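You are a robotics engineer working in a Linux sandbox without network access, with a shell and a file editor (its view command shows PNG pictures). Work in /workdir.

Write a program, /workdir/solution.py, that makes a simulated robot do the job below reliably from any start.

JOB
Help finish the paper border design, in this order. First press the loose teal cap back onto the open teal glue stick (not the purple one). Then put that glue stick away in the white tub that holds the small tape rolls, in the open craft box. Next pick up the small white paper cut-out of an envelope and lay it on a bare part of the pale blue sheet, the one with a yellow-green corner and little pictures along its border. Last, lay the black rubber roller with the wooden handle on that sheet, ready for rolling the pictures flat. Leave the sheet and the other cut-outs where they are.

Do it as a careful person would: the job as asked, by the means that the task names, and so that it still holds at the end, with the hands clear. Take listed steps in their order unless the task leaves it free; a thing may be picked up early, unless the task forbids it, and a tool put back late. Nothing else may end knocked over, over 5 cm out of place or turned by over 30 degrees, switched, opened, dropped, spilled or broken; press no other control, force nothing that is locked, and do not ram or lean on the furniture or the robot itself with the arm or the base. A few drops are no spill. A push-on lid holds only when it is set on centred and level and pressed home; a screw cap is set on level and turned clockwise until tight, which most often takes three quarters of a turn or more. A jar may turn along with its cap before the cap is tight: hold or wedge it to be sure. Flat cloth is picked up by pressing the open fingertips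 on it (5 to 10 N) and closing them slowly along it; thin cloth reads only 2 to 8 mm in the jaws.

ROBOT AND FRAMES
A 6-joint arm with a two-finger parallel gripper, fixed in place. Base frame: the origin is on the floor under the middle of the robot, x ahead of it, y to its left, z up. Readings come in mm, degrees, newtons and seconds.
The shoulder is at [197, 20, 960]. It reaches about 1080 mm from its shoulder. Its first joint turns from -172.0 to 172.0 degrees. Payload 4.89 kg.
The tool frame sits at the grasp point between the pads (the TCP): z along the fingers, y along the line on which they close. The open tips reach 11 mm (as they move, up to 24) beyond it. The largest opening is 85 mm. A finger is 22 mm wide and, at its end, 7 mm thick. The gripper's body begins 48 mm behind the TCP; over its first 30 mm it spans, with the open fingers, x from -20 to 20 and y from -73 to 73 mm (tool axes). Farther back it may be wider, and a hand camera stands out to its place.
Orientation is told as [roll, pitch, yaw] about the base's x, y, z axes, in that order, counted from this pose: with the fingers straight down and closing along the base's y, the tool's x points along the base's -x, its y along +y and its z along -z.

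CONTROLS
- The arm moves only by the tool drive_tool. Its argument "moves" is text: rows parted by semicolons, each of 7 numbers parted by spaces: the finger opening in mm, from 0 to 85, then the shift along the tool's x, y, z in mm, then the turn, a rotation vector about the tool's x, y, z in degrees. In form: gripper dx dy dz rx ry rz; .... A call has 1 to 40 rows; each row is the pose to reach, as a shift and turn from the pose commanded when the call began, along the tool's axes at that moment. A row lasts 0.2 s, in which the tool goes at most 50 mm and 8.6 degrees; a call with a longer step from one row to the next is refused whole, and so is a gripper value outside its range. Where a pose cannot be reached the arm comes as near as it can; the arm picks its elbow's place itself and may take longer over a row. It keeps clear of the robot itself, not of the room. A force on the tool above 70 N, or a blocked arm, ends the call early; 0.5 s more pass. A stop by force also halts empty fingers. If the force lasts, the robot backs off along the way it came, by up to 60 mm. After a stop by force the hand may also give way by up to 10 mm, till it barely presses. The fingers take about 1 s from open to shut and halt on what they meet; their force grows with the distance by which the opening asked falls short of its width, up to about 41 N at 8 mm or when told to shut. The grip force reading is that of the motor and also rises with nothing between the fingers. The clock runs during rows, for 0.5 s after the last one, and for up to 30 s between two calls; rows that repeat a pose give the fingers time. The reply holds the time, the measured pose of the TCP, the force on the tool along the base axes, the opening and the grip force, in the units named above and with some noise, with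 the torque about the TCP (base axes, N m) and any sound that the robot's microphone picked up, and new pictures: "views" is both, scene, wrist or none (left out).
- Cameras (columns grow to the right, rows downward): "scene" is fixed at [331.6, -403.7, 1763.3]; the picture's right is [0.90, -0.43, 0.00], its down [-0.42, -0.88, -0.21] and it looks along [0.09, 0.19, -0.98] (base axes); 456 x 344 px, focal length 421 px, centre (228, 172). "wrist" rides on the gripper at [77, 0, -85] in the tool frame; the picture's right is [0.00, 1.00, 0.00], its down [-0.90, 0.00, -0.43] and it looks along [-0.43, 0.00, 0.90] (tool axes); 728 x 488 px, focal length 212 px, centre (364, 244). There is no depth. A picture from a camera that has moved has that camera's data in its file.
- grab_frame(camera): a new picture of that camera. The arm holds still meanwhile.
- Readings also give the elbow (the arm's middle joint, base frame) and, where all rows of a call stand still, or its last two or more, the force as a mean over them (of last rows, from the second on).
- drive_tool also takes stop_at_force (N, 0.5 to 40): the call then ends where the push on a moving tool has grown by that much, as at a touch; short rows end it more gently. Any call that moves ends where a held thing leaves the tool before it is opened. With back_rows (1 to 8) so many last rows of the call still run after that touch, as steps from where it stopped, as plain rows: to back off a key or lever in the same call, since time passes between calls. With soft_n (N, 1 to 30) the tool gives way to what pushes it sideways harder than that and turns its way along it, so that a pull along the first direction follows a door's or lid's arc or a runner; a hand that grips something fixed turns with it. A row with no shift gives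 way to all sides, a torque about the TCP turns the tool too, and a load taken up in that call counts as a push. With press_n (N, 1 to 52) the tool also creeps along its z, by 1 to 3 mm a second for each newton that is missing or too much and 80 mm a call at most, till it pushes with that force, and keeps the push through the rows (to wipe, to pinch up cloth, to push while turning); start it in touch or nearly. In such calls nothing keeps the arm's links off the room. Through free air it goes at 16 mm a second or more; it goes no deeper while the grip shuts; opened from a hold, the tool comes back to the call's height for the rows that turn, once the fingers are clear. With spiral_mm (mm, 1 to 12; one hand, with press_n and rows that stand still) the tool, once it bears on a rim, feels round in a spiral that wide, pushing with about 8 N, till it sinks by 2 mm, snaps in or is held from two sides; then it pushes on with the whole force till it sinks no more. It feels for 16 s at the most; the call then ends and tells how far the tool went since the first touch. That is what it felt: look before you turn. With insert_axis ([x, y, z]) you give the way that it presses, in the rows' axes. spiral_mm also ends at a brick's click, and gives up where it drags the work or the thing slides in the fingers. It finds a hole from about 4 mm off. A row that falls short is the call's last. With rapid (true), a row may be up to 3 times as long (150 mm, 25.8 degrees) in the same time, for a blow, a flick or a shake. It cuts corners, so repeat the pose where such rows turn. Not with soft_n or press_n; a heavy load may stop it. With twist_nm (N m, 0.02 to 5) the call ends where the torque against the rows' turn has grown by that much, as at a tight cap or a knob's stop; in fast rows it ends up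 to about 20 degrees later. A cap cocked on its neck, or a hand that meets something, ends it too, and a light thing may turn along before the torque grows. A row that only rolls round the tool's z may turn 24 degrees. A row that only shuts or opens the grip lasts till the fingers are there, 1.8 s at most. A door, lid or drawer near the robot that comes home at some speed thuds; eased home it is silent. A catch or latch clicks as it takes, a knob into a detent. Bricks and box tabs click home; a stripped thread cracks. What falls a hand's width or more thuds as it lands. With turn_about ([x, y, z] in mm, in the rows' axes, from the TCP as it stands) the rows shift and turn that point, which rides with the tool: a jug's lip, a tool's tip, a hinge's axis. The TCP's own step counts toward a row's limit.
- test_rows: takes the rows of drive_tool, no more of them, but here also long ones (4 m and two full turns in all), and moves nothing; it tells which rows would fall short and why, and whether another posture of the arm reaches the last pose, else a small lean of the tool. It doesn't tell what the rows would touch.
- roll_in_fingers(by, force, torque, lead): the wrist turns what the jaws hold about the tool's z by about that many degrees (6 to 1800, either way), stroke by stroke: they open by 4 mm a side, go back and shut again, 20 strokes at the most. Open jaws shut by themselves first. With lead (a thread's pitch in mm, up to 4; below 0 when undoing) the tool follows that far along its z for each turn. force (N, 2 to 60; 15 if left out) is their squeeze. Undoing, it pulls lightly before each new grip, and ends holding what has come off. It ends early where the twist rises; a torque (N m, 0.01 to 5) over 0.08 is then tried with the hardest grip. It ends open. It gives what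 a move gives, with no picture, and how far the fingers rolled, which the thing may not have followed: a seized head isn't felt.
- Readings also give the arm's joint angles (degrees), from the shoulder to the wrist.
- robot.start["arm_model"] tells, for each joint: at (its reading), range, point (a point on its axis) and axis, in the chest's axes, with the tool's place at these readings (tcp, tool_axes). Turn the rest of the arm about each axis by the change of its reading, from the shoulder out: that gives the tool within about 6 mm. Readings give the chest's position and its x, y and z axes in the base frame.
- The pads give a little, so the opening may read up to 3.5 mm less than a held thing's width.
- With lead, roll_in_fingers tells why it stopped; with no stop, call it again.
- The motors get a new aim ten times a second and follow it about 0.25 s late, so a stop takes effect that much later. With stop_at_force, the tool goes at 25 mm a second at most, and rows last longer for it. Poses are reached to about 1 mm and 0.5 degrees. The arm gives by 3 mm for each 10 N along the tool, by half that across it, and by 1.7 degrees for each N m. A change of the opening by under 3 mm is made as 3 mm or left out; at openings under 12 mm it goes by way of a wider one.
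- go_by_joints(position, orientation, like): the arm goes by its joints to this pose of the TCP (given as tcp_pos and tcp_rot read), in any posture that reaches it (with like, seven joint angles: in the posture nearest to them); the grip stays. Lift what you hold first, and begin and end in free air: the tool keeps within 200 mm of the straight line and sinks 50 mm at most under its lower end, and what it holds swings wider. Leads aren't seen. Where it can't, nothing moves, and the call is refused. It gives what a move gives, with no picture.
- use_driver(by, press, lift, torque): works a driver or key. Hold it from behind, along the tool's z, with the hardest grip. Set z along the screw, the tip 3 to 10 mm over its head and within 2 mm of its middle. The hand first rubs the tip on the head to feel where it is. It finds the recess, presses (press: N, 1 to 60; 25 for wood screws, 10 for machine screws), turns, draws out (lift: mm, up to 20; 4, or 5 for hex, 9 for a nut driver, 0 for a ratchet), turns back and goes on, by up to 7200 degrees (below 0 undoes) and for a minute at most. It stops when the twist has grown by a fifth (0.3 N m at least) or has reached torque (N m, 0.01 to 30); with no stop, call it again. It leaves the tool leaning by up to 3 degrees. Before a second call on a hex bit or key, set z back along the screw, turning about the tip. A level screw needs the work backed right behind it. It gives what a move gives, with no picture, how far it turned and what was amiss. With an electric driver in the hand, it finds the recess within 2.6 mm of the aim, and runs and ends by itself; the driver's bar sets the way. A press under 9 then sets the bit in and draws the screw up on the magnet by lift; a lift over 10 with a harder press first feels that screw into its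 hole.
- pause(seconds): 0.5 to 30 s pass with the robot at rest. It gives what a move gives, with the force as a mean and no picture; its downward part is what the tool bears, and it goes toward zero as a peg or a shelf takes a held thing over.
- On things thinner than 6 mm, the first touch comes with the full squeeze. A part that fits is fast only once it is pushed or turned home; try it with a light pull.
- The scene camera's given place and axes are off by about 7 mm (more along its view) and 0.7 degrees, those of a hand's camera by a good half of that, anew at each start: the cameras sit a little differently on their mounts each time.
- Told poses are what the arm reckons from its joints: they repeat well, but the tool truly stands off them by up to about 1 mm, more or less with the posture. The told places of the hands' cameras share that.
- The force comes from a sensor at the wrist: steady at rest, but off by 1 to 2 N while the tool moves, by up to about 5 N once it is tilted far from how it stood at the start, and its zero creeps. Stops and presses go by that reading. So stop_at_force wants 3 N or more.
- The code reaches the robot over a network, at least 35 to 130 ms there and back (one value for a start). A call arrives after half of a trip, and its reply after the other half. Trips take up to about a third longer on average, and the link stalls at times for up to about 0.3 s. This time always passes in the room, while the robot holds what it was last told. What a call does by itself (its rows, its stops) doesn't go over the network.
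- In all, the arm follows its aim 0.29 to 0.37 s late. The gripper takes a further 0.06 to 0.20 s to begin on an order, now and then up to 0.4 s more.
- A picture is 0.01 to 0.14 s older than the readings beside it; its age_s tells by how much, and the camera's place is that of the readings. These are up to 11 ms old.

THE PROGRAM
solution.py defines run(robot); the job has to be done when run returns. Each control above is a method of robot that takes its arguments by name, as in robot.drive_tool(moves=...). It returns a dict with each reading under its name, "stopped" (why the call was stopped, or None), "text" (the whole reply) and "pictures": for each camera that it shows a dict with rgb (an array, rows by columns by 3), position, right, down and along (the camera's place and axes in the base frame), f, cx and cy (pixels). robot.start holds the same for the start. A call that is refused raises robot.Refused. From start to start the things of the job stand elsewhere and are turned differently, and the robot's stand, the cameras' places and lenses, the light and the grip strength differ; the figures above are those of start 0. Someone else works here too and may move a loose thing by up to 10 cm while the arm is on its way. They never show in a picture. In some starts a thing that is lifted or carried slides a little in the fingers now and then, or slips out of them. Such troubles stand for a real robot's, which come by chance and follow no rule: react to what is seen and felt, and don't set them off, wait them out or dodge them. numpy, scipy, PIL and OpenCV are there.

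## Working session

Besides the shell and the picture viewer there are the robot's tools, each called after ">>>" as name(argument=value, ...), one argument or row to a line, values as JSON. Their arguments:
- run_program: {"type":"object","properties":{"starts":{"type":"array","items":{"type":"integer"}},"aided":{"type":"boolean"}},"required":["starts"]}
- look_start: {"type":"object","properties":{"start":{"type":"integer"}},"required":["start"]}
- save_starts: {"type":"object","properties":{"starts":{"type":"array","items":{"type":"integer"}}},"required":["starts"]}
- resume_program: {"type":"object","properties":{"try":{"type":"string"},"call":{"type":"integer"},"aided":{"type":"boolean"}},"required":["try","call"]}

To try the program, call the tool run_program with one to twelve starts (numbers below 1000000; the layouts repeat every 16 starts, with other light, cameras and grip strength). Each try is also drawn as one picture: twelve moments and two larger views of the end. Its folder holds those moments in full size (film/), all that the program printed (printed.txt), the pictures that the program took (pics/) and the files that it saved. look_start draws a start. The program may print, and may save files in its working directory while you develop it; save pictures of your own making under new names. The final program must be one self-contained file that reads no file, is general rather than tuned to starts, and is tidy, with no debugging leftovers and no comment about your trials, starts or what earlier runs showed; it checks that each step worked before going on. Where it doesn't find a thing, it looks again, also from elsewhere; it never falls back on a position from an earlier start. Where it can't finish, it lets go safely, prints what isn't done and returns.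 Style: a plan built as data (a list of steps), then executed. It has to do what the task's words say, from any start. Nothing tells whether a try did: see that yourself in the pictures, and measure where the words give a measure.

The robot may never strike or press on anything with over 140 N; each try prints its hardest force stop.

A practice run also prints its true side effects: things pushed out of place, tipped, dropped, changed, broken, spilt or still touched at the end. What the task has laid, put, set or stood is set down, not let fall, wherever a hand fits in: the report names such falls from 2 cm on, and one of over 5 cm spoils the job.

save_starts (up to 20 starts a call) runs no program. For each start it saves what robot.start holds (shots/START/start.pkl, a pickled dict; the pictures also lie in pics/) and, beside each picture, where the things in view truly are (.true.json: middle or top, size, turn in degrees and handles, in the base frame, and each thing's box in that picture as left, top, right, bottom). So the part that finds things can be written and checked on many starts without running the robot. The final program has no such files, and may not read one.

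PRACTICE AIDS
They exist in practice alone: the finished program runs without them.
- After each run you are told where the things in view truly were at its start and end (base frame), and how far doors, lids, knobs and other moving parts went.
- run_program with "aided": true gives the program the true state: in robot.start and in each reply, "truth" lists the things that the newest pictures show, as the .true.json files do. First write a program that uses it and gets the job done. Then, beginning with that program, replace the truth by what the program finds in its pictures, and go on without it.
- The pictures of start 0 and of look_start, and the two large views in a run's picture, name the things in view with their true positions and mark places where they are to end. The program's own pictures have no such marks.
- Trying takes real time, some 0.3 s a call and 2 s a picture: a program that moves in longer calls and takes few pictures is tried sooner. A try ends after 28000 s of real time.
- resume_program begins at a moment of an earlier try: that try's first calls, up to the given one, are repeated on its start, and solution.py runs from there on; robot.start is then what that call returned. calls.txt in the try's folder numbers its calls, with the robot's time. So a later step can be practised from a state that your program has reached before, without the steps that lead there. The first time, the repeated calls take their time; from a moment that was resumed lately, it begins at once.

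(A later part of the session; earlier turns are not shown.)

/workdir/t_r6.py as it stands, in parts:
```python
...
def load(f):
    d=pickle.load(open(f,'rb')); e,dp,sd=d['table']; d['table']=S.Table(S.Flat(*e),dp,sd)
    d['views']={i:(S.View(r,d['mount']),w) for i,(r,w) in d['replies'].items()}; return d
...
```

>>> run_program(
  starts=[408,409,410,411,412,413,414,415],
)

```text
start 408: the program ran to its end; ended at 290 s after 89 calls; force stops 0; side effects: none; picture: runs/038_start408/film.png
truly, at the start (base frame, mm): glue stick middle [485.0, -405.0, 796.0], turned -90.0 degrees; tape tub middle [483.0, -147.0, 777.0], turned -86.0 degrees; envelope cut-out middle [715.0, -354.0, 750.0], its own corners [[702.0, -327.0, 750.0], [695.0, -378.0, 751.0], [728.0, -383.0, 751.0], [735.0, -331.0, 750.0]], 100% lying open; border sheet middle [563.0, 56.0, 750.0], its own corners [[446.0, 188.0, 750.0], [464.0, -91.0, 750.0], [680.0, -76.0, 750.0], [662.0, 202.0, 750.0]], 100% lying open; rubber roller middle [519.0, -736.0, 762.0], turned 162.0 degrees; paint marker cap middle [714.0, -15.0, 864.0], turned -56.0 degrees; whiteboard marker cap middle [730.0, -9.0, 871.0], turned -152.0 degrees; permanent marker cap middle [730.0, -27.0, 877.0], turned -90.0 degrees; felt pen cap middle [758.0, 1.0, 886.0], turned 139.0 degrees; highlighter cap middle [714.0, -35.0, 848.0], turned 59.0 degrees; felt pen cap middle [769.0, -17.0, 894.0], turned 89.0 degrees; felt pen cap middle [769.0, -35.0, 888.0], turned 39.0 degrees; gel pen cap middle [758.0, -53.0, 882.0], turned -8.0 degrees; paint marker middle [714.0, -15.0, 815.0], turned -56.0 degrees; whiteboard marker middle [730.0, -9.0, 818.0], turned -152.0 degrees; box latch middle [533.0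, -64.0, 779.0], turned to 128.0 degrees (shut 0.0, open 128.0)
truly, at the end (base frame, mm): glue stick middle [486.0, -146.0, 785.0], turned 4.0 degrees; tape tub middle [483.0, -147.0, 777.0], turned -86.0 degrees; envelope cut-out middle [597.0, 97.0, 751.0], its own corners [[622.0, 79.0, 751.0], [604.0, 128.0, 753.0], [572.0, 117.0, 753.0], [590.0, 67.0, 751.0]], 100% lying open; border sheet middle [563.0, 56.0, 750.0], its own corners [[446.0, 188.0, 750.0], [464.0, -91.0, 750.0], [680.0, -77.0, 750.0], [662.0, 202.0, 750.0]], 100% lying open; rubber roller middle [537.0, 73.0, 763.0], turned -80.0 degrees; desk cut-out middle [555.0, 190.0, 751.0], its own corners [[519.0, 192.0, 750.0], [526.0, 184.0, 751.0], [581.0, 187.0, 751.0], [590.0, 197.0, 750.0]], 100% lying open; tulip vase cut-out middle [461.0, 126.0, 751.0], its own corners [[453.0, 148.0, 751.0], [454.0, 107.0, 750.0], [472.0, 110.0, 752.0], [466.0, 148.0, 750.0]], 100% lying open; laptop cut-out middle [474.0, 178.0, 751.0], its own corners [[449.0, 188.0, 750.0], [450.0, 163.0, 751.0], [506.0, 178.0, 750.0], [501.0, 192.0, 750.0]], 100% lying open; jacket cut-out middle [465.0, 75.0, 751.0], its own corners [[455.0, 93.0, 751.0], [459.0, 59.0, 750.0], [477.0, 70.0, 750.0], [480.0, 89.0, 752.0]], 100% lying open; roller drum middle [548.0, 7.0, 766.0], turned to 10.4 degrees (shut 0.0, open 360.0); backpack cut-out middle [628.0, 187.0, 751.0], its own corners [[597.0, 198.0, 750.0], [616.0, 171.0, 751.0], [652.0, 175.0, 751.0], [656.0, 202.0, 751.0]], 100% lying open; book cut-out middle [464.0, 36.0, 751.0], its own corners [[456.0, 43.0, 751.0], [463.0, 25.0, 750.0], [473.0, 33.0, 750.0], [467.0, 49.0, 751.0]], 100% lying open; paint marker cap middle [714.0, -15.0, 864.0], turned -56.0 degrees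; whiteboard marker cap middle [730.0, -9.0, 871.0], turned -152.0 degrees; coffee cup cut-out middle [472.0, -7.0, 751.0], its own corners [[461.0, 0.0, 751.0], [466.0, -14.0, 751.0], [479.0, -15.0, 751.0], [481.0, -1.0, 751.0]], 100% lying open; box latch middle [533.0, -64.0, 779.0], turned to 128.0 degrees (shut 0.0, open 128.0)
truly, parts that move: box latch turns from 0 (shut) to 128 (open) degrees: 128 at the start, 128 to 128 on the way, 128 at the end; box lid turns from 0 (shut) to 188 (open) degrees: 188 at the start, 188 to 188 on the way, 188 at the end; glue stick paste slides from 0 (shut) to 48 (open) mm: -0 at the start, -0 to -0 on the way, 0 at the end; binder clip jaw turns from 0 (shut) to 35 (open) degrees: -0 at the start, -0 to -0 on the way, -0 at the end; roller drum turns from 0 (shut) to 360 (open) degrees: 2.9 at the start, 2.8 to 10.4 on the way, 10.4 at the end; glue stick wheel turns from 0 (shut) to 2880 (open) degrees: -0 at the start, -0 to -0 on the way, -0 at the end; glue stick wheel turns from 0 (shut) to 2880 (open) degrees: -0 at the start, -0 to -0 on the way, -0 at the end; glue stick wheel turns from 0 (shut) to 2880 (open) degrees: -0 at the start, -0 to -0 on the way, 0 at the end
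Done: look over the table.
Done: press the cap onto the teal glue stick.
Done: put the glue stick in the tape tub.
Done: lay the envelope on the sheet.
Done: lay the roller on the sheet.

start 409: the program ran to its end; ended at 365 s after 118 calls; force stops 0; side effects: none; picture: runs/038_start409/film.png
truly, at the start (base frame, mm): glue stick middle [435.0, -405.0, 796.0], turned -90.0 degrees; tape tub middle [433.0, -147.0, 777.0], turned -86.0 degrees; envelope cut-out middle [665.0, -354.0, 750.0], its own corners [[652.0, -327.0, 750.0], [645.0, -378.0, 751.0], [678.0, -383.0, 751.0], [685.0, -331.0, 750.0]], 100% lying open; border sheet middle [513.0, 56.0, 750.0], its own corners [[396.0, 188.0, 750.0], [414.0, -91.0, 750.0], [630.0, -76.0, 750.0], [612.0, 202.0, 750.0]], 100% lying open; rubber roller middle [507.0, -764.0, 762.0], turned 142.0 degrees; glue stick cap middle [412.0, -455.0, 832.0], turned -90.0 degrees; glue stick middle [412.0, -455.0, 796.0], turned -90.0 degrees; glue stick wheel middle [412.0, -455.0, 756.0], turned to -0.0 degrees (shut 0.0, open 2880.0); glue stick wheel middle [435.0, -405.0, 756.0], turned to -0.0 degrees (shut 0.0, open 2880.0); roller drum middle [455.0, -723.0, 766.0], turned to 2.9 degrees (shut 0.0, open 360.0); cap cut-out middle [541.0, -456.0, 750.0], its own corners [[532.0, -439.0, 750.0], [534.0, -479.0, 751.0], [554.0, -452.0, 750.0], [548.0, -441.0, 750.0]], 100% lying open
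truly, at the end (base frame, mm): glue stick middle [436.0, -146.0, 785.0], turned 4.0 degrees; tape tub middle [433.0, -147.0, 777.0], turned -86.0 degrees; envelope cut-out middle [540.0, 98.0, 751.0], its own corners [[564.0, 78.0, 750.0], [548.0, 128.0, 752.0], [516.0, 118.0, 752.0], [532.0, 68.0, 750.0]], 100% lying open; border sheet middle [513.0, 56.0, 750.0], its own corners [[396.0, 188.0, 750.0], [414.0, -91.0, 750.0], [630.0, -76.0, 750.0], [612.0, 202.0, 750.0]], 100% lying open; rubber roller middle [477.0, 77.0, 763.0], turned -80.0 degrees; laptop cut-out middle [423.0, 178.0, 751.0], its own corners [[399.0, 188.0, 750.0], [399.0, 163.0, 751.0], [455.0, 178.0, 750.0], [451.0, 192.0, 750.0]], 100% lying open; tulip vase cut-out middle [411.0, 126.0, 751.0], its own corners [[402.0, 148.0, 751.0], [404.0, 107.0, 750.0], [421.0, 110.0, 752.0], [416.0, 148.0, 750.0]], 100% lying open; desk cut-out middle [505.0, 190.0, 751.0], its own corners [[469.0, 193.0, 750.0], [476.0, 184.0, 751.0], [530.0, 187.0, 751.0], [539.0, 197.0, 750.0]], 100% lying open; jacket cut-out middle [415.0, 76.0, 751.0], its own corners [[405.0, 93.0, 751.0], [409.0, 59.0, 750.0], [427.0, 70.0, 750.0], [430.0, 89.0, 752.0]], 100% lying open; roller drum middle [489.0, 11.0, 766.0], turned to 29.4 degrees (shut 0.0, open 360.0); book cut-out middle [414.0, 36.0, 751.0], its own corners [[406.0, 43.0, 751.0], [413.0, 25.0, 750.0], [423.0, 33.0, 750.0], [417.0, 49.0, 751.0]], 100% lying open; backpack cut-out middle [578.0, 187.0, 751.0], its own corners [[547.0, 198.0, 750.0], [566.0, 171.0, 751.0], [601.0, 175.0, 751.0], [606.0, 202.0, 751.0]], 100% lying open; paint marker cap middle [664.0, -15.0, 864.0], turned -56.0 degrees; coffee cup cut-out middle [422.0, -6.0, 751.0], its own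 corners [[411.0, 0.0, 751.0], [416.0, -14.0, 751.0], [429.0, -15.0, 751.0], [431.0, -1.0, 751.0]], 100% lying open; whiteboard marker cap middle [680.0, -9.0, 871.0], turned -152.0 degrees; box latch middle [483.0, -63.0, 779.0], turned to 128.0 degrees (shut 0.0, open 128.0)
truly, parts that move: glue stick wheel turns from 0 (shut) to 2880 (open) degrees: -0 at the start, -0 to -0 on the way, -0 at the end; glue stick wheel turns from 0 (shut) to 2880 (open) degrees: -0 at the start, -0 to -0 on the way, 0 at the end; roller drum turns from 0 (shut) to 360 (open) degrees: 2.9 at the start, 2.9 to 29.4 on the way, 29.4 at the end; glue stick paste slides from 0 (shut) to 48 (open) mm: -0 at the start, -0 to -0 on the way, 0 at the end; box lid turns from 0 (shut) to 188 (open) degrees: 188 at the start, 188 to 188 on the way, 188 at the end; binder clip jaw turns from 0 (shut) to 35 (open) degrees: -0 at the start, -0 to -0 on the way, -0 at the end; binder clip jaw turns from 0 (shut) to 35 (open) degrees: -0 at the start, -0 to -0 on the way, -0 at the end; binder clip jaw turns from 0 (shut) to 35 (open) degrees: -0 at the start, -0 to -0 on the way, -0 at the end
Done: look over the table.
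Trouble: the cap has slid in the fingers.
Trouble: the cap has slid in the fingers.
Done: press the cap onto the teal glue stick.
Done: put the glue stick in the tape tub.
Done: lay the envelope on the sheet.
Done: lay the roller on the sheet.

start 410: the program ran to its end; ended at 310 s after 94 calls; force stops 0; side effects: none; picture: runs/038_start410/film.png
truly, at the start (base frame, mm): glue stick middle [485.0, -455.0, 796.0], turned -90.0 degrees; tape tub middle [483.0, -197.0, 777.0], turned -86.0 degrees; envelope cut-out middle [715.0, -404.0, 750.0], its own corners [[702.0, -377.0, 750.0], [695.0, -428.0, 751.0], [728.0, -433.0, 751.0], [735.0, -381.0, 750.0]], 100% lying open; border sheet middle [563.0, 6.0, 750.0], its own corners [[446.0, 138.0, 750.0], [464.0, -141.0, 750.0], [680.0, -126.0, 750.0], [662.0, 152.0, 750.0]], 100% lying open; rubber roller middle [583.0, -805.0, 762.0], turned -4.0 degrees; glue stick cap middle [462.0, -505.0, 832.0], turned -90.0 degrees; glue stick paste middle [485.0, -455.0, 797.0], slid to -0.0 (shut 0.0, open 48.0); glue stick middle [462.0, -505.0, 796.0], turned -90.0 degrees; box lid middle [548.0, -328.0, 769.0], turned to 188.0 degrees (shut 0.0, open 188.0); paper tape roll middle [475.0, -207.0, 765.0], turned -90.0 degrees; cap cut-out middle [591.0, -506.0, 750.0], its own corners [[582.0, -489.0, 750.0], [584.0, -529.0, 751.0], [604.0, -502.0, 750.0], [598.0, -491.0, 750.0]], 100% lying open; eraser middle [562.0, -215.0, 763.0], turned -82.0 degrees; button tub middle [551.0, -193.0, 777.0], turned -86.0 degrees; paper tape roll middle [491.0, -159.0, 765.0], turned -90.0 degrees; compartment box middle [538.0, -193.0, 770.0], turned -86.0 degrees; shoe cut-out middle [635.0,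 -471.0, 750.0], its own corners [[620.0, -458.0, 750.0], [637.0, -495.0, 751.0], [647.0, -461.0, 750.0], [639.0, -449.0, 750.0]], 100% lying open
truly, at the end (base frame, mm): glue stick middle [482.0, -197.0, 785.0], turned 3.0 degrees; tape tub middle [483.0, -197.0, 777.0], turned -86.0 degrees; envelope cut-out middle [592.0, 59.0, 751.0], its own corners [[614.0, 38.0, 750.0], [603.0, 89.0, 752.0], [570.0, 82.0, 752.0], [581.0, 31.0, 750.0]], 100% lying open; border sheet middle [563.0, 6.0, 750.0], its own corners [[446.0, 138.0, 750.0], [464.0, -140.0, 750.0], [680.0, -126.0, 750.0], [662.0, 152.0, 750.0]], 100% lying open; rubber roller middle [530.0, 29.0, 763.0], turned -81.0 degrees; paint marker cap middle [714.0, -65.0, 864.0], turned -56.0 degrees; box latch middle [533.0, -113.0, 779.0], turned to 128.0 degrees (shut 0.0, open 128.0); permanent marker cap middle [730.0, -76.0, 877.0], turned -90.0 degrees; whiteboard marker cap middle [730.0, -59.0, 871.0], turned -152.0 degrees; highlighter cap middle [714.0, -85.0, 848.0], turned 59.0 degrees; roller drum middle [541.0, -37.0, 766.0], turned to -14.6 degrees (shut 0.0, open 360.0); ballpoint pen cap middle [744.0, -113.0, 876.0], turned -53.0 degrees; glue stick wheel middle [480.0, -157.0, 784.0], turned to 0.0 degrees (shut 0.0, open 2880.0); felt pen cap middle [758.0, -49.0, 886.0], turned 139.0 degrees; button middle [531.0, -143.0, 765.0], turned 160.0 degrees; button middle [546.0, -142.0, 762.0], turned -100.0 degrees
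truly, parts that move: glue stick paste slides from 0 (shut) to 48 (open) mm: -0 at the start, -0 to -0 on the way, 0 at the end; box lid turns from 0 (shut) to 188 (open) degrees: 188 at the start, 188 to 188 on the way, 188 at the end; roller drum turns from 0 (shut) to 360 (open) degrees: 2.9 at the start, -16.3 to 2.9 on the way, -14.6 at the end; glue stick wheel turns from 0 (shut) to 2880 (open) degrees: -0 at the start, -0 to -0 on the way, 0 at the end; binder clip jaw turns from 0 (shut) to 35 (open) degrees: -0 at the start, -0 to -0 on the way, -0 at the end; binder clip jaw turns from 0 (shut) to 35 (open) degrees: -0 at the start, -0 to -0 on the way, -0 at the end; binder clip jaw turns from 0 (shut) to 35 (open) degrees: -0 at the start, -0 to -0 on the way, -0 at the end; binder clip jaw turns from 0 (shut) to 35 (open) degrees: -0 at the start, -0 to -0 on the way, -0 at the end
Done: look over the table.
Done: press the cap onto the teal glue stick.
Done: put the glue stick in the tape tub.
Done: lay the envelope on the sheet.
Trouble: the roller has been moved.
Done: lay the roller on the sheet.

start 411: the program ran to its end; ended at 285 s after 90 calls; force stops 0; side effects: none; picture: runs/038_start411/film.png
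truly, at the start (base frame, mm): glue stick middle [485.0, -405.0, 796.0], turned -90.0 degrees; tape tub middle [483.0, -147.0, 777.0], turned -86.0 degrees; envelope cut-out middle [715.0, -354.0, 750.0], its own corners [[702.0, -327.0, 750.0], [695.0, -378.0, 751.0], [728.0, -383.0, 751.0], [735.0, -331.0, 750.0]], 100% lying open; border sheet middle [563.0, 56.0, 750.0], its own corners [[446.0, 188.0, 750.0], [464.0, -91.0, 750.0], [680.0, -76.0, 750.0], [662.0, 202.0, 750.0]], 100% lying open; rubber roller middle [624.0, -712.0, 762.0], turned -29.0 degrees; paint marker cap middle [714.0, -15.0, 864.0], turned -56.0 degrees; permanent marker cap middle [730.0, -27.0, 877.0], turned -90.0 degrees; whiteboard marker cap middle [730.0, -9.0, 871.0], turned -152.0 degrees; felt pen cap middle [758.0, 1.0, 886.0], turned 139.0 degrees; highlighter cap middle [714.0, -35.0, 848.0], turned 59.0 degrees; felt pen cap middle [769.0, -17.0, 894.0], turned 89.0 degrees; ballpoint pen cap middle [744.0, -63.0, 876.0], turned -53.0 degrees; box latch middle [533.0, -64.0, 779.0], turned to 128.0 degrees (shut 0.0, open 128.0); gel pen cap middle [758.0, -53.0, 882.0], turned -8.0 degrees; felt pen cap middle [769.0, -35.0, 888.0], turned 39.0 degrees; pencil middle [726.0, -61.0, 840.0], turned -100.0 degrees
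truly, at the end (base frame, mm): glue stick middle [486.0, -144.0, 785.0], turned 3.0 degrees; tape tub middle [483.0, -147.0, 777.0], turned -86.0 degrees; envelope cut-out middle [590.0, 104.0, 751.0], its own corners [[613.0, 85.0, 751.0], [597.0, 134.0, 752.0], [565.0, 124.0, 752.0], [581.0, 74.0, 751.0]], 100% lying open; border sheet middle [563.0, 55.0, 750.0], its own corners [[447.0, 188.0, 750.0], [464.0, -90.0, 750.0], [679.0, -77.0, 750.0], [662.0, 201.0, 750.0]], 100% lying open; rubber roller middle [530.0, 75.0, 763.0], turned -81.0 degrees; laptop cut-out middle [474.0, 178.0, 751.0], its own corners [[450.0, 188.0, 750.0], [450.0, 163.0, 751.0], [506.0, 177.0, 750.0], [502.0, 192.0, 750.0]], 100% lying open; tulip vase cut-out middle [461.0, 127.0, 751.0], its own corners [[453.0, 148.0, 751.0], [454.0, 107.0, 750.0], [471.0, 110.0, 752.0], [466.0, 149.0, 750.0]], 100% lying open; desk cut-out middle [556.0, 190.0, 751.0], its own corners [[519.0, 192.0, 750.0], [526.0, 184.0, 751.0], [581.0, 187.0, 751.0], [590.0, 197.0, 750.0]], 100% lying open; jacket cut-out middle [465.0, 76.0, 751.0], its own corners [[455.0, 93.0, 751.0], [459.0, 59.0, 750.0], [477.0, 70.0, 750.0], [480.0, 89.0, 752.0]], 100% lying open; roller drum middle [541.0, 9.0, 766.0], turned to 36.7 degrees (shut 0.0, open 360.0); book cut-out middle [464.0, 36.0, 751.0], its own corners [[456.0, 43.0, 751.0], [463.0, 25.0, 750.0], [472.0, 33.0, 750.0], [467.0, 49.0, 751.0]], 100% lying open; backpack cut-out middle [628.0, 186.0, 751.0], its own corners [[597.0, 197.0, 750.0], [617.0, 170.0, 751.0], [652.0, 174.0, 751.0], [656.0, 201.0, 751.0]], 100% lying open; paint marker cap middle [714.0, -15.0, 864.0], turned -56.0 degrees; coffee cup cut-out middle [471.0, -6.0, 751.0], its own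 corners [[461.0, 0.0, 751.0], [465.0, -14.0, 750.0], [478.0, -15.0, 751.0], [480.0, -1.0, 751.0]], 100% lying open; whiteboard marker cap middle [730.0, -9.0, 871.0], turned -152.0 degrees; permanent marker cap middle [730.0, -27.0, 877.0], turned -90.0 degrees
truly, parts that move: box latch turns from 0 (shut) to 128 (open) degrees: 128 at the start, 128 to 128 on the way, 128 at the end; box lid turns from 0 (shut) to 188 (open) degrees: 188 at the start, 188 to 188 on the way, 188 at the end; glue stick paste slides from 0 (shut) to 48 (open) mm: -0 at the start, -0 to -0 on the way, 0 at the end; roller drum turns from 0 (shut) to 360 (open) degrees: 2.9 at the start, 2.9 to 36.7 on the way, 36.7 at the end; glue stick wheel turns from 0 (shut) to 2880 (open) degrees: -0 at the start, -0 to -0 on the way, -0 at the end; binder clip jaw turns from 0 (shut) to 35 (open) degrees: -0 at the start, -0 to -0 on the way, -0 at the end; binder clip jaw turns from 0 (shut) to 35 (open) degrees: -0 at the start, -0 to -0 on the way, -0 at the end; binder clip jaw turns from 0 (shut) to 35 (open) degrees: -0 at the start, -0 to -0 on the way, -0 at the end
Done: look over the table.
Done: press the cap onto the teal glue stick.
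Done: put the glue stick in the tape tub.
Done: lay the envelope on the sheet.
Done: lay the roller on the sheet.

start 412: the program ran to its end; ended at 375 s after 116 calls; force stops 0; side effects: none; picture: runs/038_start412/film.png
truly, at the start (base frame, mm): glue stick middle [435.0, -405.0, 796.0], turned -90.0 degrees; tape tub middle [433.0, -147.0, 777.0], turned -86.0 degrees; envelope cut-out middle [665.0, -354.0, 750.0], its own corners [[652.0, -327.0, 750.0], [645.0, -378.0, 751.0], [678.0, -383.0, 751.0], [685.0, -331.0, 750.0]], 100% lying open; border sheet middle [513.0, 56.0, 750.0], its own corners [[396.0, 188.0, 750.0], [414.0, -91.0, 750.0], [630.0, -76.0, 750.0], [612.0, 202.0, 750.0]], 100% lying open; rubber roller middle [447.0, -705.0, 762.0], turned 32.0 degrees; paint marker cap middle [664.0, -15.0, 864.0], turned -56.0 degrees; whiteboard marker cap middle [680.0, -9.0, 871.0], turned -152.0 degrees; permanent marker cap middle [680.0, -26.0, 877.0], turned -90.0 degrees; felt pen cap middle [708.0, 1.0, 886.0], turned 139.0 degrees; felt pen cap middle [719.0, -16.0, 894.0], turned 89.0 degrees; highlighter cap middle [664.0, -35.0, 848.0], turned 59.0 degrees; felt pen cap middle [719.0, -35.0, 888.0], turned 39.0 degrees; gel pen cap middle [708.0, -53.0, 882.0], turned -8.0 degrees; pencil middle [676.0, -61.0, 840.0], turned -100.0 degrees; paint marker middle [664.0, -15.0, 815.0], turned -56.0 degrees; whiteboard marker middle [680.0, -9.0, 818.0], turned -152.0 degrees
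truly, at the end (base frame, mm): glue stick middle [433.0, -146.0, 785.0], turned 4.0 degrees; tape tub middle [433.0, -147.0, 777.0], turned -86.0 degrees; envelope cut-out middle [542.0, 102.0, 751.0], its own corners [[515.0, 115.0, 750.0], [541.0, 70.0, 752.0], [570.0, 87.0, 752.0], [544.0, 133.0, 750.0]], 100% lying open; border sheet middle [511.0, 55.0, 750.0], its own corners [[397.0, 189.0, 750.0], [410.0, -89.0, 750.0], [626.0, -79.0, 750.0], [613.0, 200.0, 750.0]], 100% lying open; rubber roller middle [479.0, 73.0, 763.0], turned -81.0 degrees; tulip vase cut-out middle [410.0, 129.0, 751.0], its own corners [[403.0, 151.0, 751.0], [403.0, 110.0, 750.0], [420.0, 112.0, 752.0], [416.0, 151.0, 750.0]], 100% lying open; laptop cut-out middle [423.0, 180.0, 751.0], its own corners [[399.0, 191.0, 750.0], [399.0, 166.0, 751.0], [455.0, 180.0, 750.0], [451.0, 194.0, 750.0]], 100% lying open; desk cut-out middle [505.0, 191.0, 751.0], its own corners [[469.0, 194.0, 750.0], [476.0, 185.0, 751.0], [530.0, 188.0, 751.0], [539.0, 198.0, 750.0]], 100% lying open; jacket cut-out middle [414.0, 78.0, 751.0], its own corners [[403.0, 96.0, 751.0], [407.0, 62.0, 750.0], [425.0, 73.0, 750.0], [428.0, 91.0, 752.0]], 100% lying open; roller drum middle [490.0, 7.0, 766.0], turned to 123.2 degrees (shut 0.0, open 360.0); book cut-out middle [411.0, 39.0, 751.0], its own corners [[403.0, 46.0, 751.0], [410.0, 28.0, 750.0], [420.0, 36.0, 750.0], [415.0, 52.0, 751.0]], 100% lying open; backpack cut-out middle [577.0, 187.0, 751.0], its own corners [[546.0, 198.0, 750.0], [565.0, 171.0, 751.0], [600.0, 174.0, 751.0], [605.0, 201.0, 751.0]], 100% lying open; paint marker cap middle [664.0, -15.0, 864.0], turned -56.0 degrees; coffee cup cut-out middle [418.0, -4.0, 751.0], its own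 corners [[407.0, 2.0, 751.0], [412.0, -12.0, 750.0], [425.0, -13.0, 751.0], [427.0, 1.0, 751.0]], 100% lying open; whiteboard marker cap middle [680.0, -9.0, 871.0], turned -152.0 degrees; permanent marker cap middle [680.0, -26.0, 877.0], turned -90.0 degrees
truly, parts that move: box lid turns from 0 (shut) to 188 (open) degrees: 188 at the start, 188 to 188 on the way, 188 at the end; binder clip jaw turns from 0 (shut) to 35 (open) degrees: -0 at the start, -0 to -0 on the way, -0 at the end; binder clip jaw turns from 0 (shut) to 35 (open) degrees: -0 at the start, -0 to -0 on the way, -0 at the end; roller drum turns from 0 (shut) to 360 (open) degrees: 2.9 at the start, 2.9 to 123.2 on the way, 123.2 at the end; glue stick wheel turns from 0 (shut) to 2880 (open) degrees: -0 at the start, -0 to 0.1 on the way, -0 at the end; glue stick paste slides from 0 (shut) to 48 (open) mm: -0 at the start, -0 to -0 on the way, 0 at the end; glue stick wheel turns from 0 (shut) to 2880 (open) degrees: -0 at the start, -0 to -0 on the way, -0 at the end; glue stick wheel turns from 0 (shut) to 2880 (open) degrees: -0 at the start, -0 to 0.1 on the way, 0.1 at the end
Done: look over the table.
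Done: press the cap onto the teal glue stick.
Done: put the glue stick in the tape tub.
Done: lay the envelope on the sheet.
Trouble: a move ended early: stopped in row 11: the held thing left the tool; the commanded pose is now the measured one.
Trouble: the roller is not in the fingers.
Trouble: a move ended early: stopped in row 19: the held thing left the tool; the commanded pose is now the measured one.
Trouble: the roller is not in the fingers.
Trouble: a move ended early: stopped in row 7: the held thing left the tool; the commanded pose is now the measured one.
Trouble: the roller is not in the fingers.
Done: lay the roller on the sheet.

start 413: the program ran to its end; ended at 387 s after 127 calls; force stops 0; side effects: none; picture: runs/038_start413/film.png
truly, at the start (base frame, mm): glue stick middle [535.0, -355.0, 796.0], turned -90.0 degrees; tape tub middle [533.0, -97.0, 777.0], turned -86.0 degrees; envelope cut-out middle [765.0, -304.0, 750.0], its own corners [[752.0, -277.0, 750.0], [745.0, -328.0, 751.0], [778.0, -333.0, 751.0], [785.0, -281.0, 750.0]], 100% lying open; border sheet middle [613.0, 106.0, 750.0], its own corners [[496.0, 238.0, 750.0], [514.0, -41.0, 750.0], [730.0, -26.0, 750.0], [712.0, 252.0, 750.0]], 100% lying open; rubber roller middle [583.0, -497.0, 762.0], turned -2.0 degrees; glue stick cap middle [512.0, -405.0, 832.0], turned -90.0 degrees; glue stick middle [512.0, -405.0, 796.0], turned -90.0 degrees; glue stick paste middle [535.0, -355.0, 797.0], slid to -0.0 (shut 0.0, open 48.0); glue stick wheel middle [512.0, -405.0, 756.0], turned to -0.0 degrees (shut 0.0, open 2880.0); glue stick wheel middle [535.0, -355.0, 756.0], turned to -0.0 degrees (shut 0.0, open 2880.0)
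truly, at the end (base frame, mm): glue stick middle [535.0, -96.0, 785.0], turned 3.0 degrees; tape tub middle [533.0, -97.0, 777.0], turned -86.0 degrees; envelope cut-out middle [647.0, 148.0, 751.0], its own corners [[672.0, 131.0, 750.0], [652.0, 179.0, 752.0], [621.0, 166.0, 752.0], [641.0, 118.0, 750.0]], 100% lying open; border sheet middle [613.0, 106.0, 750.0], its own corners [[496.0, 238.0, 750.0], [514.0, -40.0, 750.0], [730.0, -26.0, 750.0], [712.0, 252.0, 750.0]], 100% lying open; rubber roller middle [584.0, 125.0, 763.0], turned -80.0 degrees; desk cut-out middle [605.0, 240.0, 751.0], its own corners [[569.0, 242.0, 750.0], [576.0, 234.0, 751.0], [630.0, 237.0, 751.0], [639.0, 247.0, 750.0]], 100% lying open; laptop cut-out middle [523.0, 228.0, 751.0], its own corners [[499.0, 238.0, 750.0], [499.0, 213.0, 751.0], [555.0, 228.0, 750.0], [551.0, 242.0, 750.0]], 100% lying open; tulip vase cut-out middle [511.0, 176.0, 751.0], its own corners [[502.0, 198.0, 751.0], [504.0, 157.0, 750.0], [521.0, 160.0, 752.0], [516.0, 198.0, 750.0]], 100% lying open; jacket cut-out middle [516.0, 126.0, 751.0], its own corners [[505.0, 143.0, 751.0], [509.0, 109.0, 750.0], [527.0, 120.0, 750.0], [530.0, 139.0, 752.0]], 100% lying open; roller drum middle [596.0, 59.0, 766.0], turned to 216.4 degrees (shut 0.0, open 360.0); backpack cut-out middle [678.0, 237.0, 751.0], its own corners [[647.0, 248.0, 750.0], [666.0, 221.0, 751.0], [701.0, 225.0, 751.0], [706.0, 252.0, 751.0]], 100% lying open; book cut-out middle [514.0, 86.0, 751.0], its own corners [[506.0, 93.0, 751.0], [513.0, 75.0, 750.0], [523.0, 83.0, 750.0], [517.0, 99.0, 751.0]], 100% lying open; paint marker cap middle [764.0, 35.0, 864.0], turned -56.0 degrees; whiteboard marker cap middle [780.0, 41.0, 871.0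], turned -152.0 degrees; coffee cup cut-out middle [522.0, 44.0, 751.0], its own corners [[511.0, 50.0, 751.0], [516.0, 36.0, 750.0], [529.0, 35.0, 751.0], [531.0, 49.0, 751.0]], 100% lying open; permanent marker cap middle [780.0, 24.0, 877.0], turned -90.0 degrees
truly, parts that move: glue stick paste slides from 0 (shut) to 48 (open) mm: -0 at the start, -0 to -0 on the way, 0 at the end; glue stick wheel turns from 0 (shut) to 2880 (open) degrees: -0 at the start, -0 to -0 on the way, -0 at the end; glue stick wheel turns from 0 (shut) to 2880 (open) degrees: -0 at the start, -0 to -0 on the way, 0 at the end; roller drum turns from 0 (shut) to 360 (open) degrees: 2.9 at the start, 2.9 to 216.4 on the way, 216.4 at the end; box lid turns from 0 (shut) to 188 (open) degrees: 188 at the start, 188 to 188 on the way, 188 at the end; glue stick wheel turns from 0 (shut) to 2880 (open) degrees: -0 at the start, -0 to -0 on the way, -0 at the end; binder clip jaw turns from 0 (shut) to 35 (open) degrees: -0 at the start, -0 to -0 on the way, -0 at the end; binder clip jaw turns from 0 (shut) to 35 (open) degrees: -0 at the start, -0 to -0 on the way, -0 at the end
Done: look over the table.
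Trouble: the cap has slid in the fingers.
Done: press the cap onto the teal glue stick.
Done: put the glue stick in the tape tub.
Done: lay the envelope on the sheet.
Trouble: a move ended early: stopped in row 8: the held thing left the tool; the commanded pose is now the measured one.
Trouble: the roller is not in the fingers.
Trouble: a move ended early: stopped in row 6: the held thing left the tool; the commanded pose is now the measured one.
Trouble: the roller is not in the fingers.
Done: lay the roller on the sheet.

start 414: the program ran to its end; ended at 292 s after 90 calls; force stops 0; side effects: none; picture: runs/038_start414/film.png
truly, at the start (base frame, mm): glue stick middle [435.0, -405.0, 796.0], turned -90.0 degrees; tape tub middle [433.0, -147.0, 777.0], turned -86.0 degrees; envelope cut-out middle [665.0, -354.0, 750.0], its own corners [[652.0, -327.0, 750.0], [645.0, -378.0, 751.0], [678.0, -383.0, 751.0], [685.0, -331.0, 750.0]], 100% lying open; border sheet middle [513.0, 56.0, 750.0], its own corners [[396.0, 188.0, 750.0], [414.0, -91.0, 750.0], [630.0, -76.0, 750.0], [612.0, 202.0, 750.0]], 100% lying open; rubber roller middle [468.0, -797.0, 762.0], turned 157.0 degrees; button tub middle [501.0, -143.0, 777.0], turned -86.0 degrees; eraser middle [512.0, -165.0, 763.0], turned -82.0 degrees; compartment box middle [488.0, -143.0, 770.0], turned -86.0 degrees; box lid middle [498.0, -278.0, 769.0], turned to 188.0 degrees (shut 0.0, open 188.0); paper tape roll middle [425.0, -157.0, 765.0], turned -90.0 degrees; button middle [489.0, -107.0, 762.0], turned -150.0 degrees; paper tape roll middle [441.0, -109.0, 765.0], turned -90.0 degrees; binder clip jaw middle [538.0, -123.0, 760.0], turned to -0.0 degrees (shut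 0.0, open 35.0); button middle [481.0, -93.0, 765.0], turned 160.0 degrees; box latch middle [483.0, -64.0, 779.0], turned to 128.0 degrees (shut 0.0, open 128.0); button middle [497.0, -107.0, 759.0], turned 60.0 degrees
truly, at the end (base frame, mm): glue stick middle [431.0, -146.0, 785.0], turned 3.0 degrees; tape tub middle [433.0, -147.0, 777.0], turned -86.0 degrees; envelope cut-out middle [546.0, 101.0, 751.0], its own corners [[570.0, 82.0, 750.0], [553.0, 131.0, 752.0], [520.0, 120.0, 752.0], [538.0, 71.0, 750.0]], 100% lying open; border sheet middle [513.0, 56.0, 750.0], its own corners [[396.0, 188.0, 750.0], [415.0, -91.0, 750.0], [630.0, -76.0, 750.0], [611.0, 202.0, 750.0]], 100% lying open; rubber roller middle [483.0, 75.0, 763.0], turned -80.0 degrees; desk cut-out middle [505.0, 190.0, 751.0], its own corners [[469.0, 192.0, 750.0], [476.0, 184.0, 751.0], [530.0, 187.0, 751.0], [539.0, 197.0, 750.0]], 100% lying open; tulip vase cut-out middle [411.0, 126.0, 751.0], its own corners [[402.0, 148.0, 751.0], [404.0, 107.0, 750.0], [421.0, 110.0, 752.0], [416.0, 148.0, 750.0]], 100% lying open; laptop cut-out middle [423.0, 178.0, 751.0], its own corners [[399.0, 188.0, 750.0], [399.0, 163.0, 751.0], [455.0, 177.0, 750.0], [451.0, 191.0, 750.0]], 100% lying open; jacket cut-out middle [415.0, 75.0, 751.0], its own corners [[405.0, 93.0, 751.0], [409.0, 59.0, 750.0], [427.0, 70.0, 750.0], [430.0, 89.0, 752.0]], 100% lying open; roller drum middle [494.0, 9.0, 766.0], turned to 17.9 degrees (shut 0.0, open 360.0); backpack cut-out middle [578.0, 187.0, 751.0], its own corners [[547.0, 198.0, 750.0], [566.0, 171.0, 751.0], [601.0, 175.0, 751.0], [606.0, 202.0, 751.0]], 100% lying open; book cut-out middle [414.0, 36.0, 751.0], its own corners [[406.0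, 43.0, 751.0], [413.0, 25.0, 750.0], [423.0, 33.0, 750.0], [417.0, 49.0, 751.0]], 100% lying open; paint marker cap middle [664.0, -15.0, 864.0], turned -56.0 degrees; whiteboard marker cap middle [680.0, -9.0, 871.0], turned -152.0 degrees; coffee cup cut-out middle [422.0, -7.0, 751.0], its own corners [[411.0, 0.0, 751.0], [416.0, -14.0, 751.0], [429.0, -15.0, 751.0], [431.0, -1.0, 751.0]], 100% lying open; box latch middle [483.0, -64.0, 779.0], turned to 128.0 degrees (shut 0.0, open 128.0)
truly, parts that move: box lid turns from 0 (shut) to 188 (open) degrees: 188 at the start, 188 to 188 on the way, 188 at the end; binder clip jaw turns from 0 (shut) to 35 (open) degrees: -0 at the start, -0 to -0 on the way, -0 at the end; box latch turns from 0 (shut) to 128 (open) degrees: 128 at the start, 128 to 128 on the way, 128 at the end; glue stick paste slides from 0 (shut) to 48 (open) mm: -0 at the start, -0 to -0 on the way, 0 at the end; glue stick wheel turns from 0 (shut) to 2880 (open) degrees: -0 at the start, -0 to -0 on the way, -0 at the end; roller drum turns from 0 (shut) to 360 (open) degrees: 2.9 at the start, 2.9 to 17.9 on the way, 17.9 at the end; glue stick wheel turns from 0 (shut) to 2880 (open) degrees: -0 at the start, -0 to -0 on the way, -0 at the end; glue stick wheel turns from 0 (shut) to 2880 (open) degrees: -0 at the start, -0 to -0 on the way, 0 at the end
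Done: look over the table.
Done: press the cap onto the teal glue stick.
Done: put the glue stick in the tape tub.
Done: lay the envelope on the sheet.
Done: lay the roller on the sheet.

start 415: the program ran to its end; ended at 301 s after 93 calls; force stops 0; side effects: none; picture: runs/038_start415/film.png
truly, at the start (base frame, mm): glue stick middle [435.0, -405.0, 796.0], turned -90.0 degrees; tape tub middle [433.0, -147.0, 777.0], turned -86.0 degrees; envelope cut-out middle [665.0, -354.0, 750.0], its own corners [[652.0, -327.0, 750.0], [645.0, -378.0, 751.0], [678.0, -383.0, 751.0], [685.0, -331.0, 750.0]], 100% lying open; border sheet middle [513.0, 56.0, 750.0], its own corners [[396.0, 188.0, 750.0], [414.0, -91.0, 750.0], [630.0, -76.0, 750.0], [612.0, 202.0, 750.0]], 100% lying open; rubber roller middle [438.0, -599.0, 762.0], turned 165.0 degrees; button tub middle [501.0, -143.0, 777.0], turned -86.0 degrees; paper tape roll middle [425.0, -157.0, 765.0], turned -90.0 degrees; compartment box middle [488.0, -143.0, 770.0], turned -86.0 degrees; eraser middle [512.0, -165.0, 763.0], turned -82.0 degrees; paper tape roll middle [441.0, -109.0, 765.0], turned -90.0 degrees; box latch middle [483.0, -64.0, 779.0], turned to 128.0 degrees (shut 0.0, open 128.0); button middle [481.0, -93.0, 765.0], turned 160.0 degrees; button middle [489.0, -107.0, 762.0], turned -150.0 degrees; button middle [497.0, -107.0, 759.0], turned 60.0 degrees; button middle [496.0, -92.0, 762.0], turned -100.0 degrees; box lid middle [498.0, -278.0, 769.0], turned to 188.0 degrees (shut 0.0, open 188.0)
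truly, at the end (base frame, mm): glue stick middle [431.0, -147.0, 785.0], turned 3.0 degrees; tape tub middle [433.0, -147.0, 777.0], turned -86.0 degrees; envelope cut-out middle [540.0, 106.0, 751.0], its own corners [[564.0, 87.0, 750.0], [547.0, 137.0, 752.0], [515.0, 126.0, 752.0], [532.0, 76.0, 750.0]], 100% lying open; border sheet middle [513.0, 56.0, 750.0], its own corners [[396.0, 188.0, 750.0], [415.0, -91.0, 750.0], [630.0, -76.0, 750.0], [612.0, 202.0, 750.0]], 100% lying open; rubber roller middle [481.0, 66.0, 763.0], turned -80.0 degrees; tulip vase cut-out middle [411.0, 126.0, 751.0], its own corners [[402.0, 147.0, 751.0], [404.0, 107.0, 750.0], [421.0, 110.0, 752.0], [416.0, 148.0, 750.0]], 100% lying open; laptop cut-out middle [423.0, 178.0, 751.0], its own corners [[399.0, 188.0, 750.0], [399.0, 163.0, 751.0], [455.0, 178.0, 750.0], [451.0, 192.0, 750.0]], 100% lying open; desk cut-out middle [505.0, 190.0, 751.0], its own corners [[469.0, 192.0, 750.0], [476.0, 184.0, 751.0], [530.0, 187.0, 751.0], [539.0, 197.0, 750.0]], 100% lying open; jacket cut-out middle [416.0, 75.0, 751.0], its own corners [[405.0, 93.0, 751.0], [409.0, 58.0, 750.0], [427.0, 70.0, 750.0], [430.0, 89.0, 752.0]], 100% lying open; roller drum middle [492.0, 0.0, 766.0], turned to -217.5 degrees (shut 0.0, open 360.0); book cut-out middle [414.0, 36.0, 751.0], its own corners [[406.0, 43.0, 751.0], [413.0, 25.0, 750.0], [423.0, 33.0, 750.0], [418.0, 49.0, 751.0]], 100% lying open; backpack cut-out middle [578.0, 187.0, 751.0], its own corners [[547.0, 198.0, 750.0], [566.0, 171.0, 751.0], [601.0, 175.0, 751.0], [606.0, 202.0, 751.0]], 100% lying open; paint marker cap middle [664.0, -15.0, 864.0], turned -56.0 degrees; coffee cup cut-out middle [422.0, -7.0, 751.0], its own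 corners [[411.0, 0.0, 751.0], [416.0, -14.0, 751.0], [429.0, -15.0, 751.0], [431.0, -1.0, 751.0]], 100% lying open; whiteboard marker cap middle [680.0, -9.0, 871.0], turned -152.0 degrees; box latch middle [483.0, -64.0, 779.0], turned to 128.0 degrees (shut 0.0, open 128.0)
truly, parts that move: box latch turns from 0 (shut) to 128 (open) degrees: 128 at the start, 128 to 128 on the way, 128 at the end; box lid turns from 0 (shut) to 188 (open) degrees: 188 at the start, 188 to 188 on the way, 188 at the end; roller drum turns from 0 (shut) to 360 (open) degrees: 2.9 at the start, -218.3 to 2.9 on the way, -217.5 at the end; glue stick paste slides from 0 (shut) to 48 (open) mm: -0 at the start, -0 to -0 on the way, -0 at the end; binder clip jaw turns from 0 (shut) to 35 (open) degrees: -0 at the start, -0 to -0 on the way, -0 at the end; glue stick wheel turns from 0 (shut) to 2880 (open) degrees: -0 at the start, -0 to -0 on the way, -0 at the end; glue stick wheel turns from 0 (shut) to 2880 (open) degrees: -0 at the start, -0 to -0 on the way, -0 at the end; glue stick wheel turns from 0 (shut) to 2880 (open) degrees: -0 at the start, -0 to -0 on the way, -0 at the end
Done: look over the table.
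Done: press the cap onto the teal glue stick.
Done: put the glue stick in the tape tub.
Done: lay the envelope on the sheet.
Trouble: the roller has been moved.
Done: lay the roller on the sheet.
```

```bash
cd /workdir && ls runs/038_start408 runs/038_start408/film; cat > t_end.py <<'E'
import sys,glob,json,cv2,numpy as np
# the program's own last pictures of the tub and of the sheet, for each try
ims=[]
for d in sorted(glob.glob(f'runs/{sys.argv[1]}_start*')):
    fs=sorted(glob.glob(d+'/pics/*_wrist.png')); im=cv2.imread(fs[-1])
    im=cv2.resize(im[20:400,180:550],None,fx=1.05,fy=1.05); cv2.putText(im,d[-3:],(5,25),0,.8,(0,255,255),2); ims.append(im)
while len(ims)%4: ims.append(ims[0]*0)
cv2.imwrite('v/a.png',np.vstack([np.hstack(ims[k:k+4]) for k in range(0,len(ims),4)]))
E
python3 t_end.py 038
```

```text
runs/038_start408:
calls.txt
film
film.png
pics
printed.txt
solution.py

runs/038_start408/film:
00_0s.png
01_17s.png
02_33s.png
03_76s.png
04_96s.png
05_113s.png
06_130s.png
07_157s.png
08_187s.png
09_225s.png
10_253s.png
11_290s.png
```

View /workdir/v/a.png

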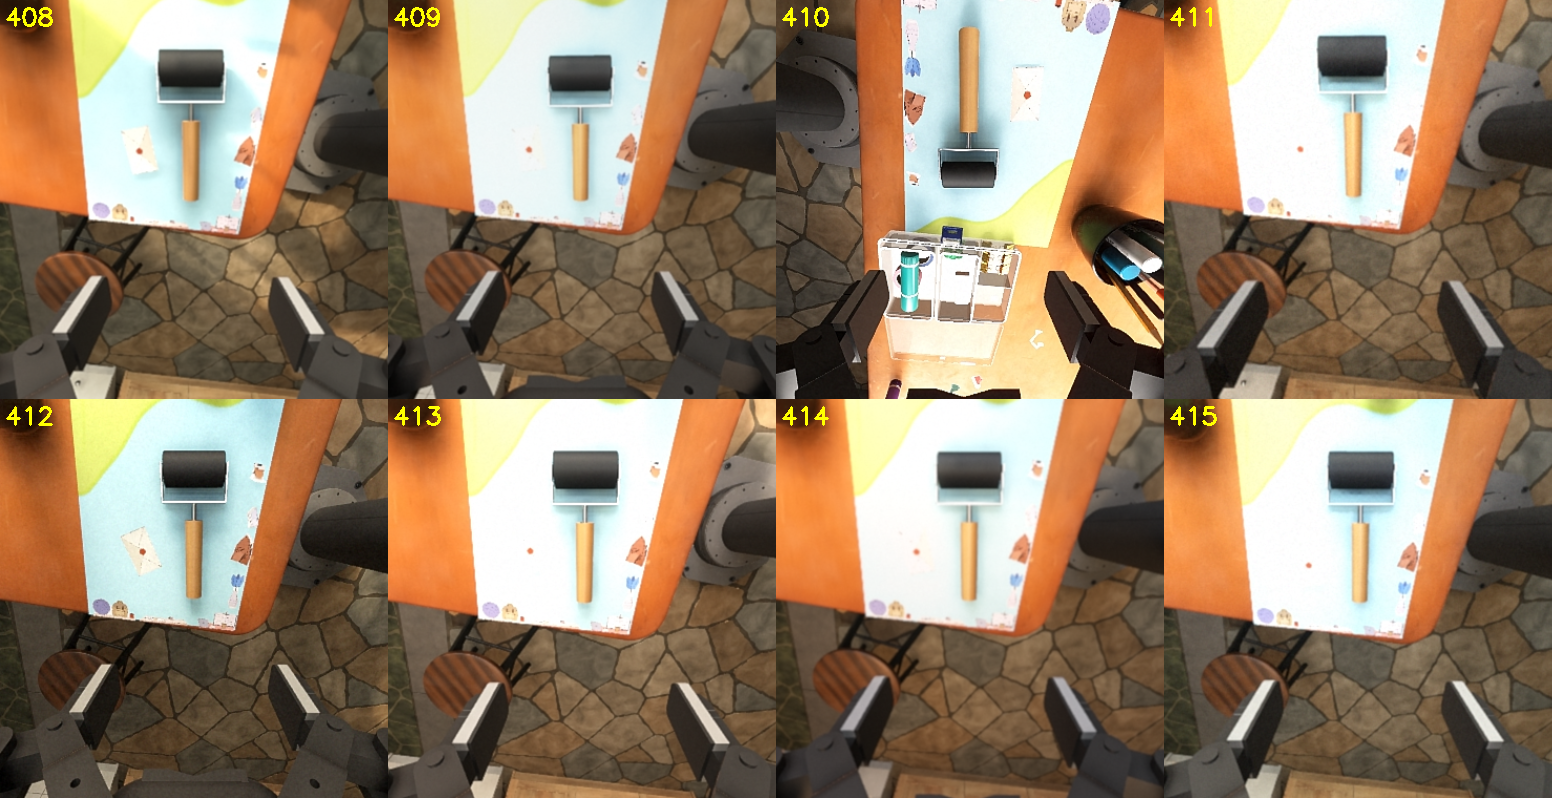

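```bash
cd /workdir && cat runs/038_start408/pics/$(ls runs/038_start408/pics | grep json | tail -1) | head -c 600; cat > t_end2.py <<'E'
import sys,glob,json,cv2,numpy as np
ims=[]
for d in sorted(glob.glob(f'runs/{sys.argv[1]}_start*')):
    c=[]
    for f in sorted(glob.glob(d+'/pics/*_wrist.json')):
        j=json.load(open(f)); j=j.get('camera',j); p=j.get('position')
        if p and 400<p[0]<570 and -230<p[1]<-70 and 985<p[2]<1003: c.append(f)
    im=cv2.imread(c[-1][:-4]+'png')
    im=cv2.resize(im[70:220,290:440],None,fx=2.5,fy=2.5,interpolation=cv2.INTER_CUBIC); cv2.putText(im,d[-3:],(5,25),0,.8,(0,0,255),2); ims.append(im)
while len(ims)%4: ims.append(ims[0]*0)
cv2.imwrite('v/a.png',np.vstack([np.hstack(ims[k:k+4]) for k in range(0,len(ims),4)]))
E
python3 t_end2.py 038
```

```text
{"position": [538.2, 62.1, 1047.9], "right": [-0.9857, -0.1682, 0.004], "down": [-0.1501, 0.89, 0.4307], "along": [-0.076, 0.4239, -0.9025], "f": 212.4, "cx": 364.0, "cy": 244.0, "age_s": 0.043}
```

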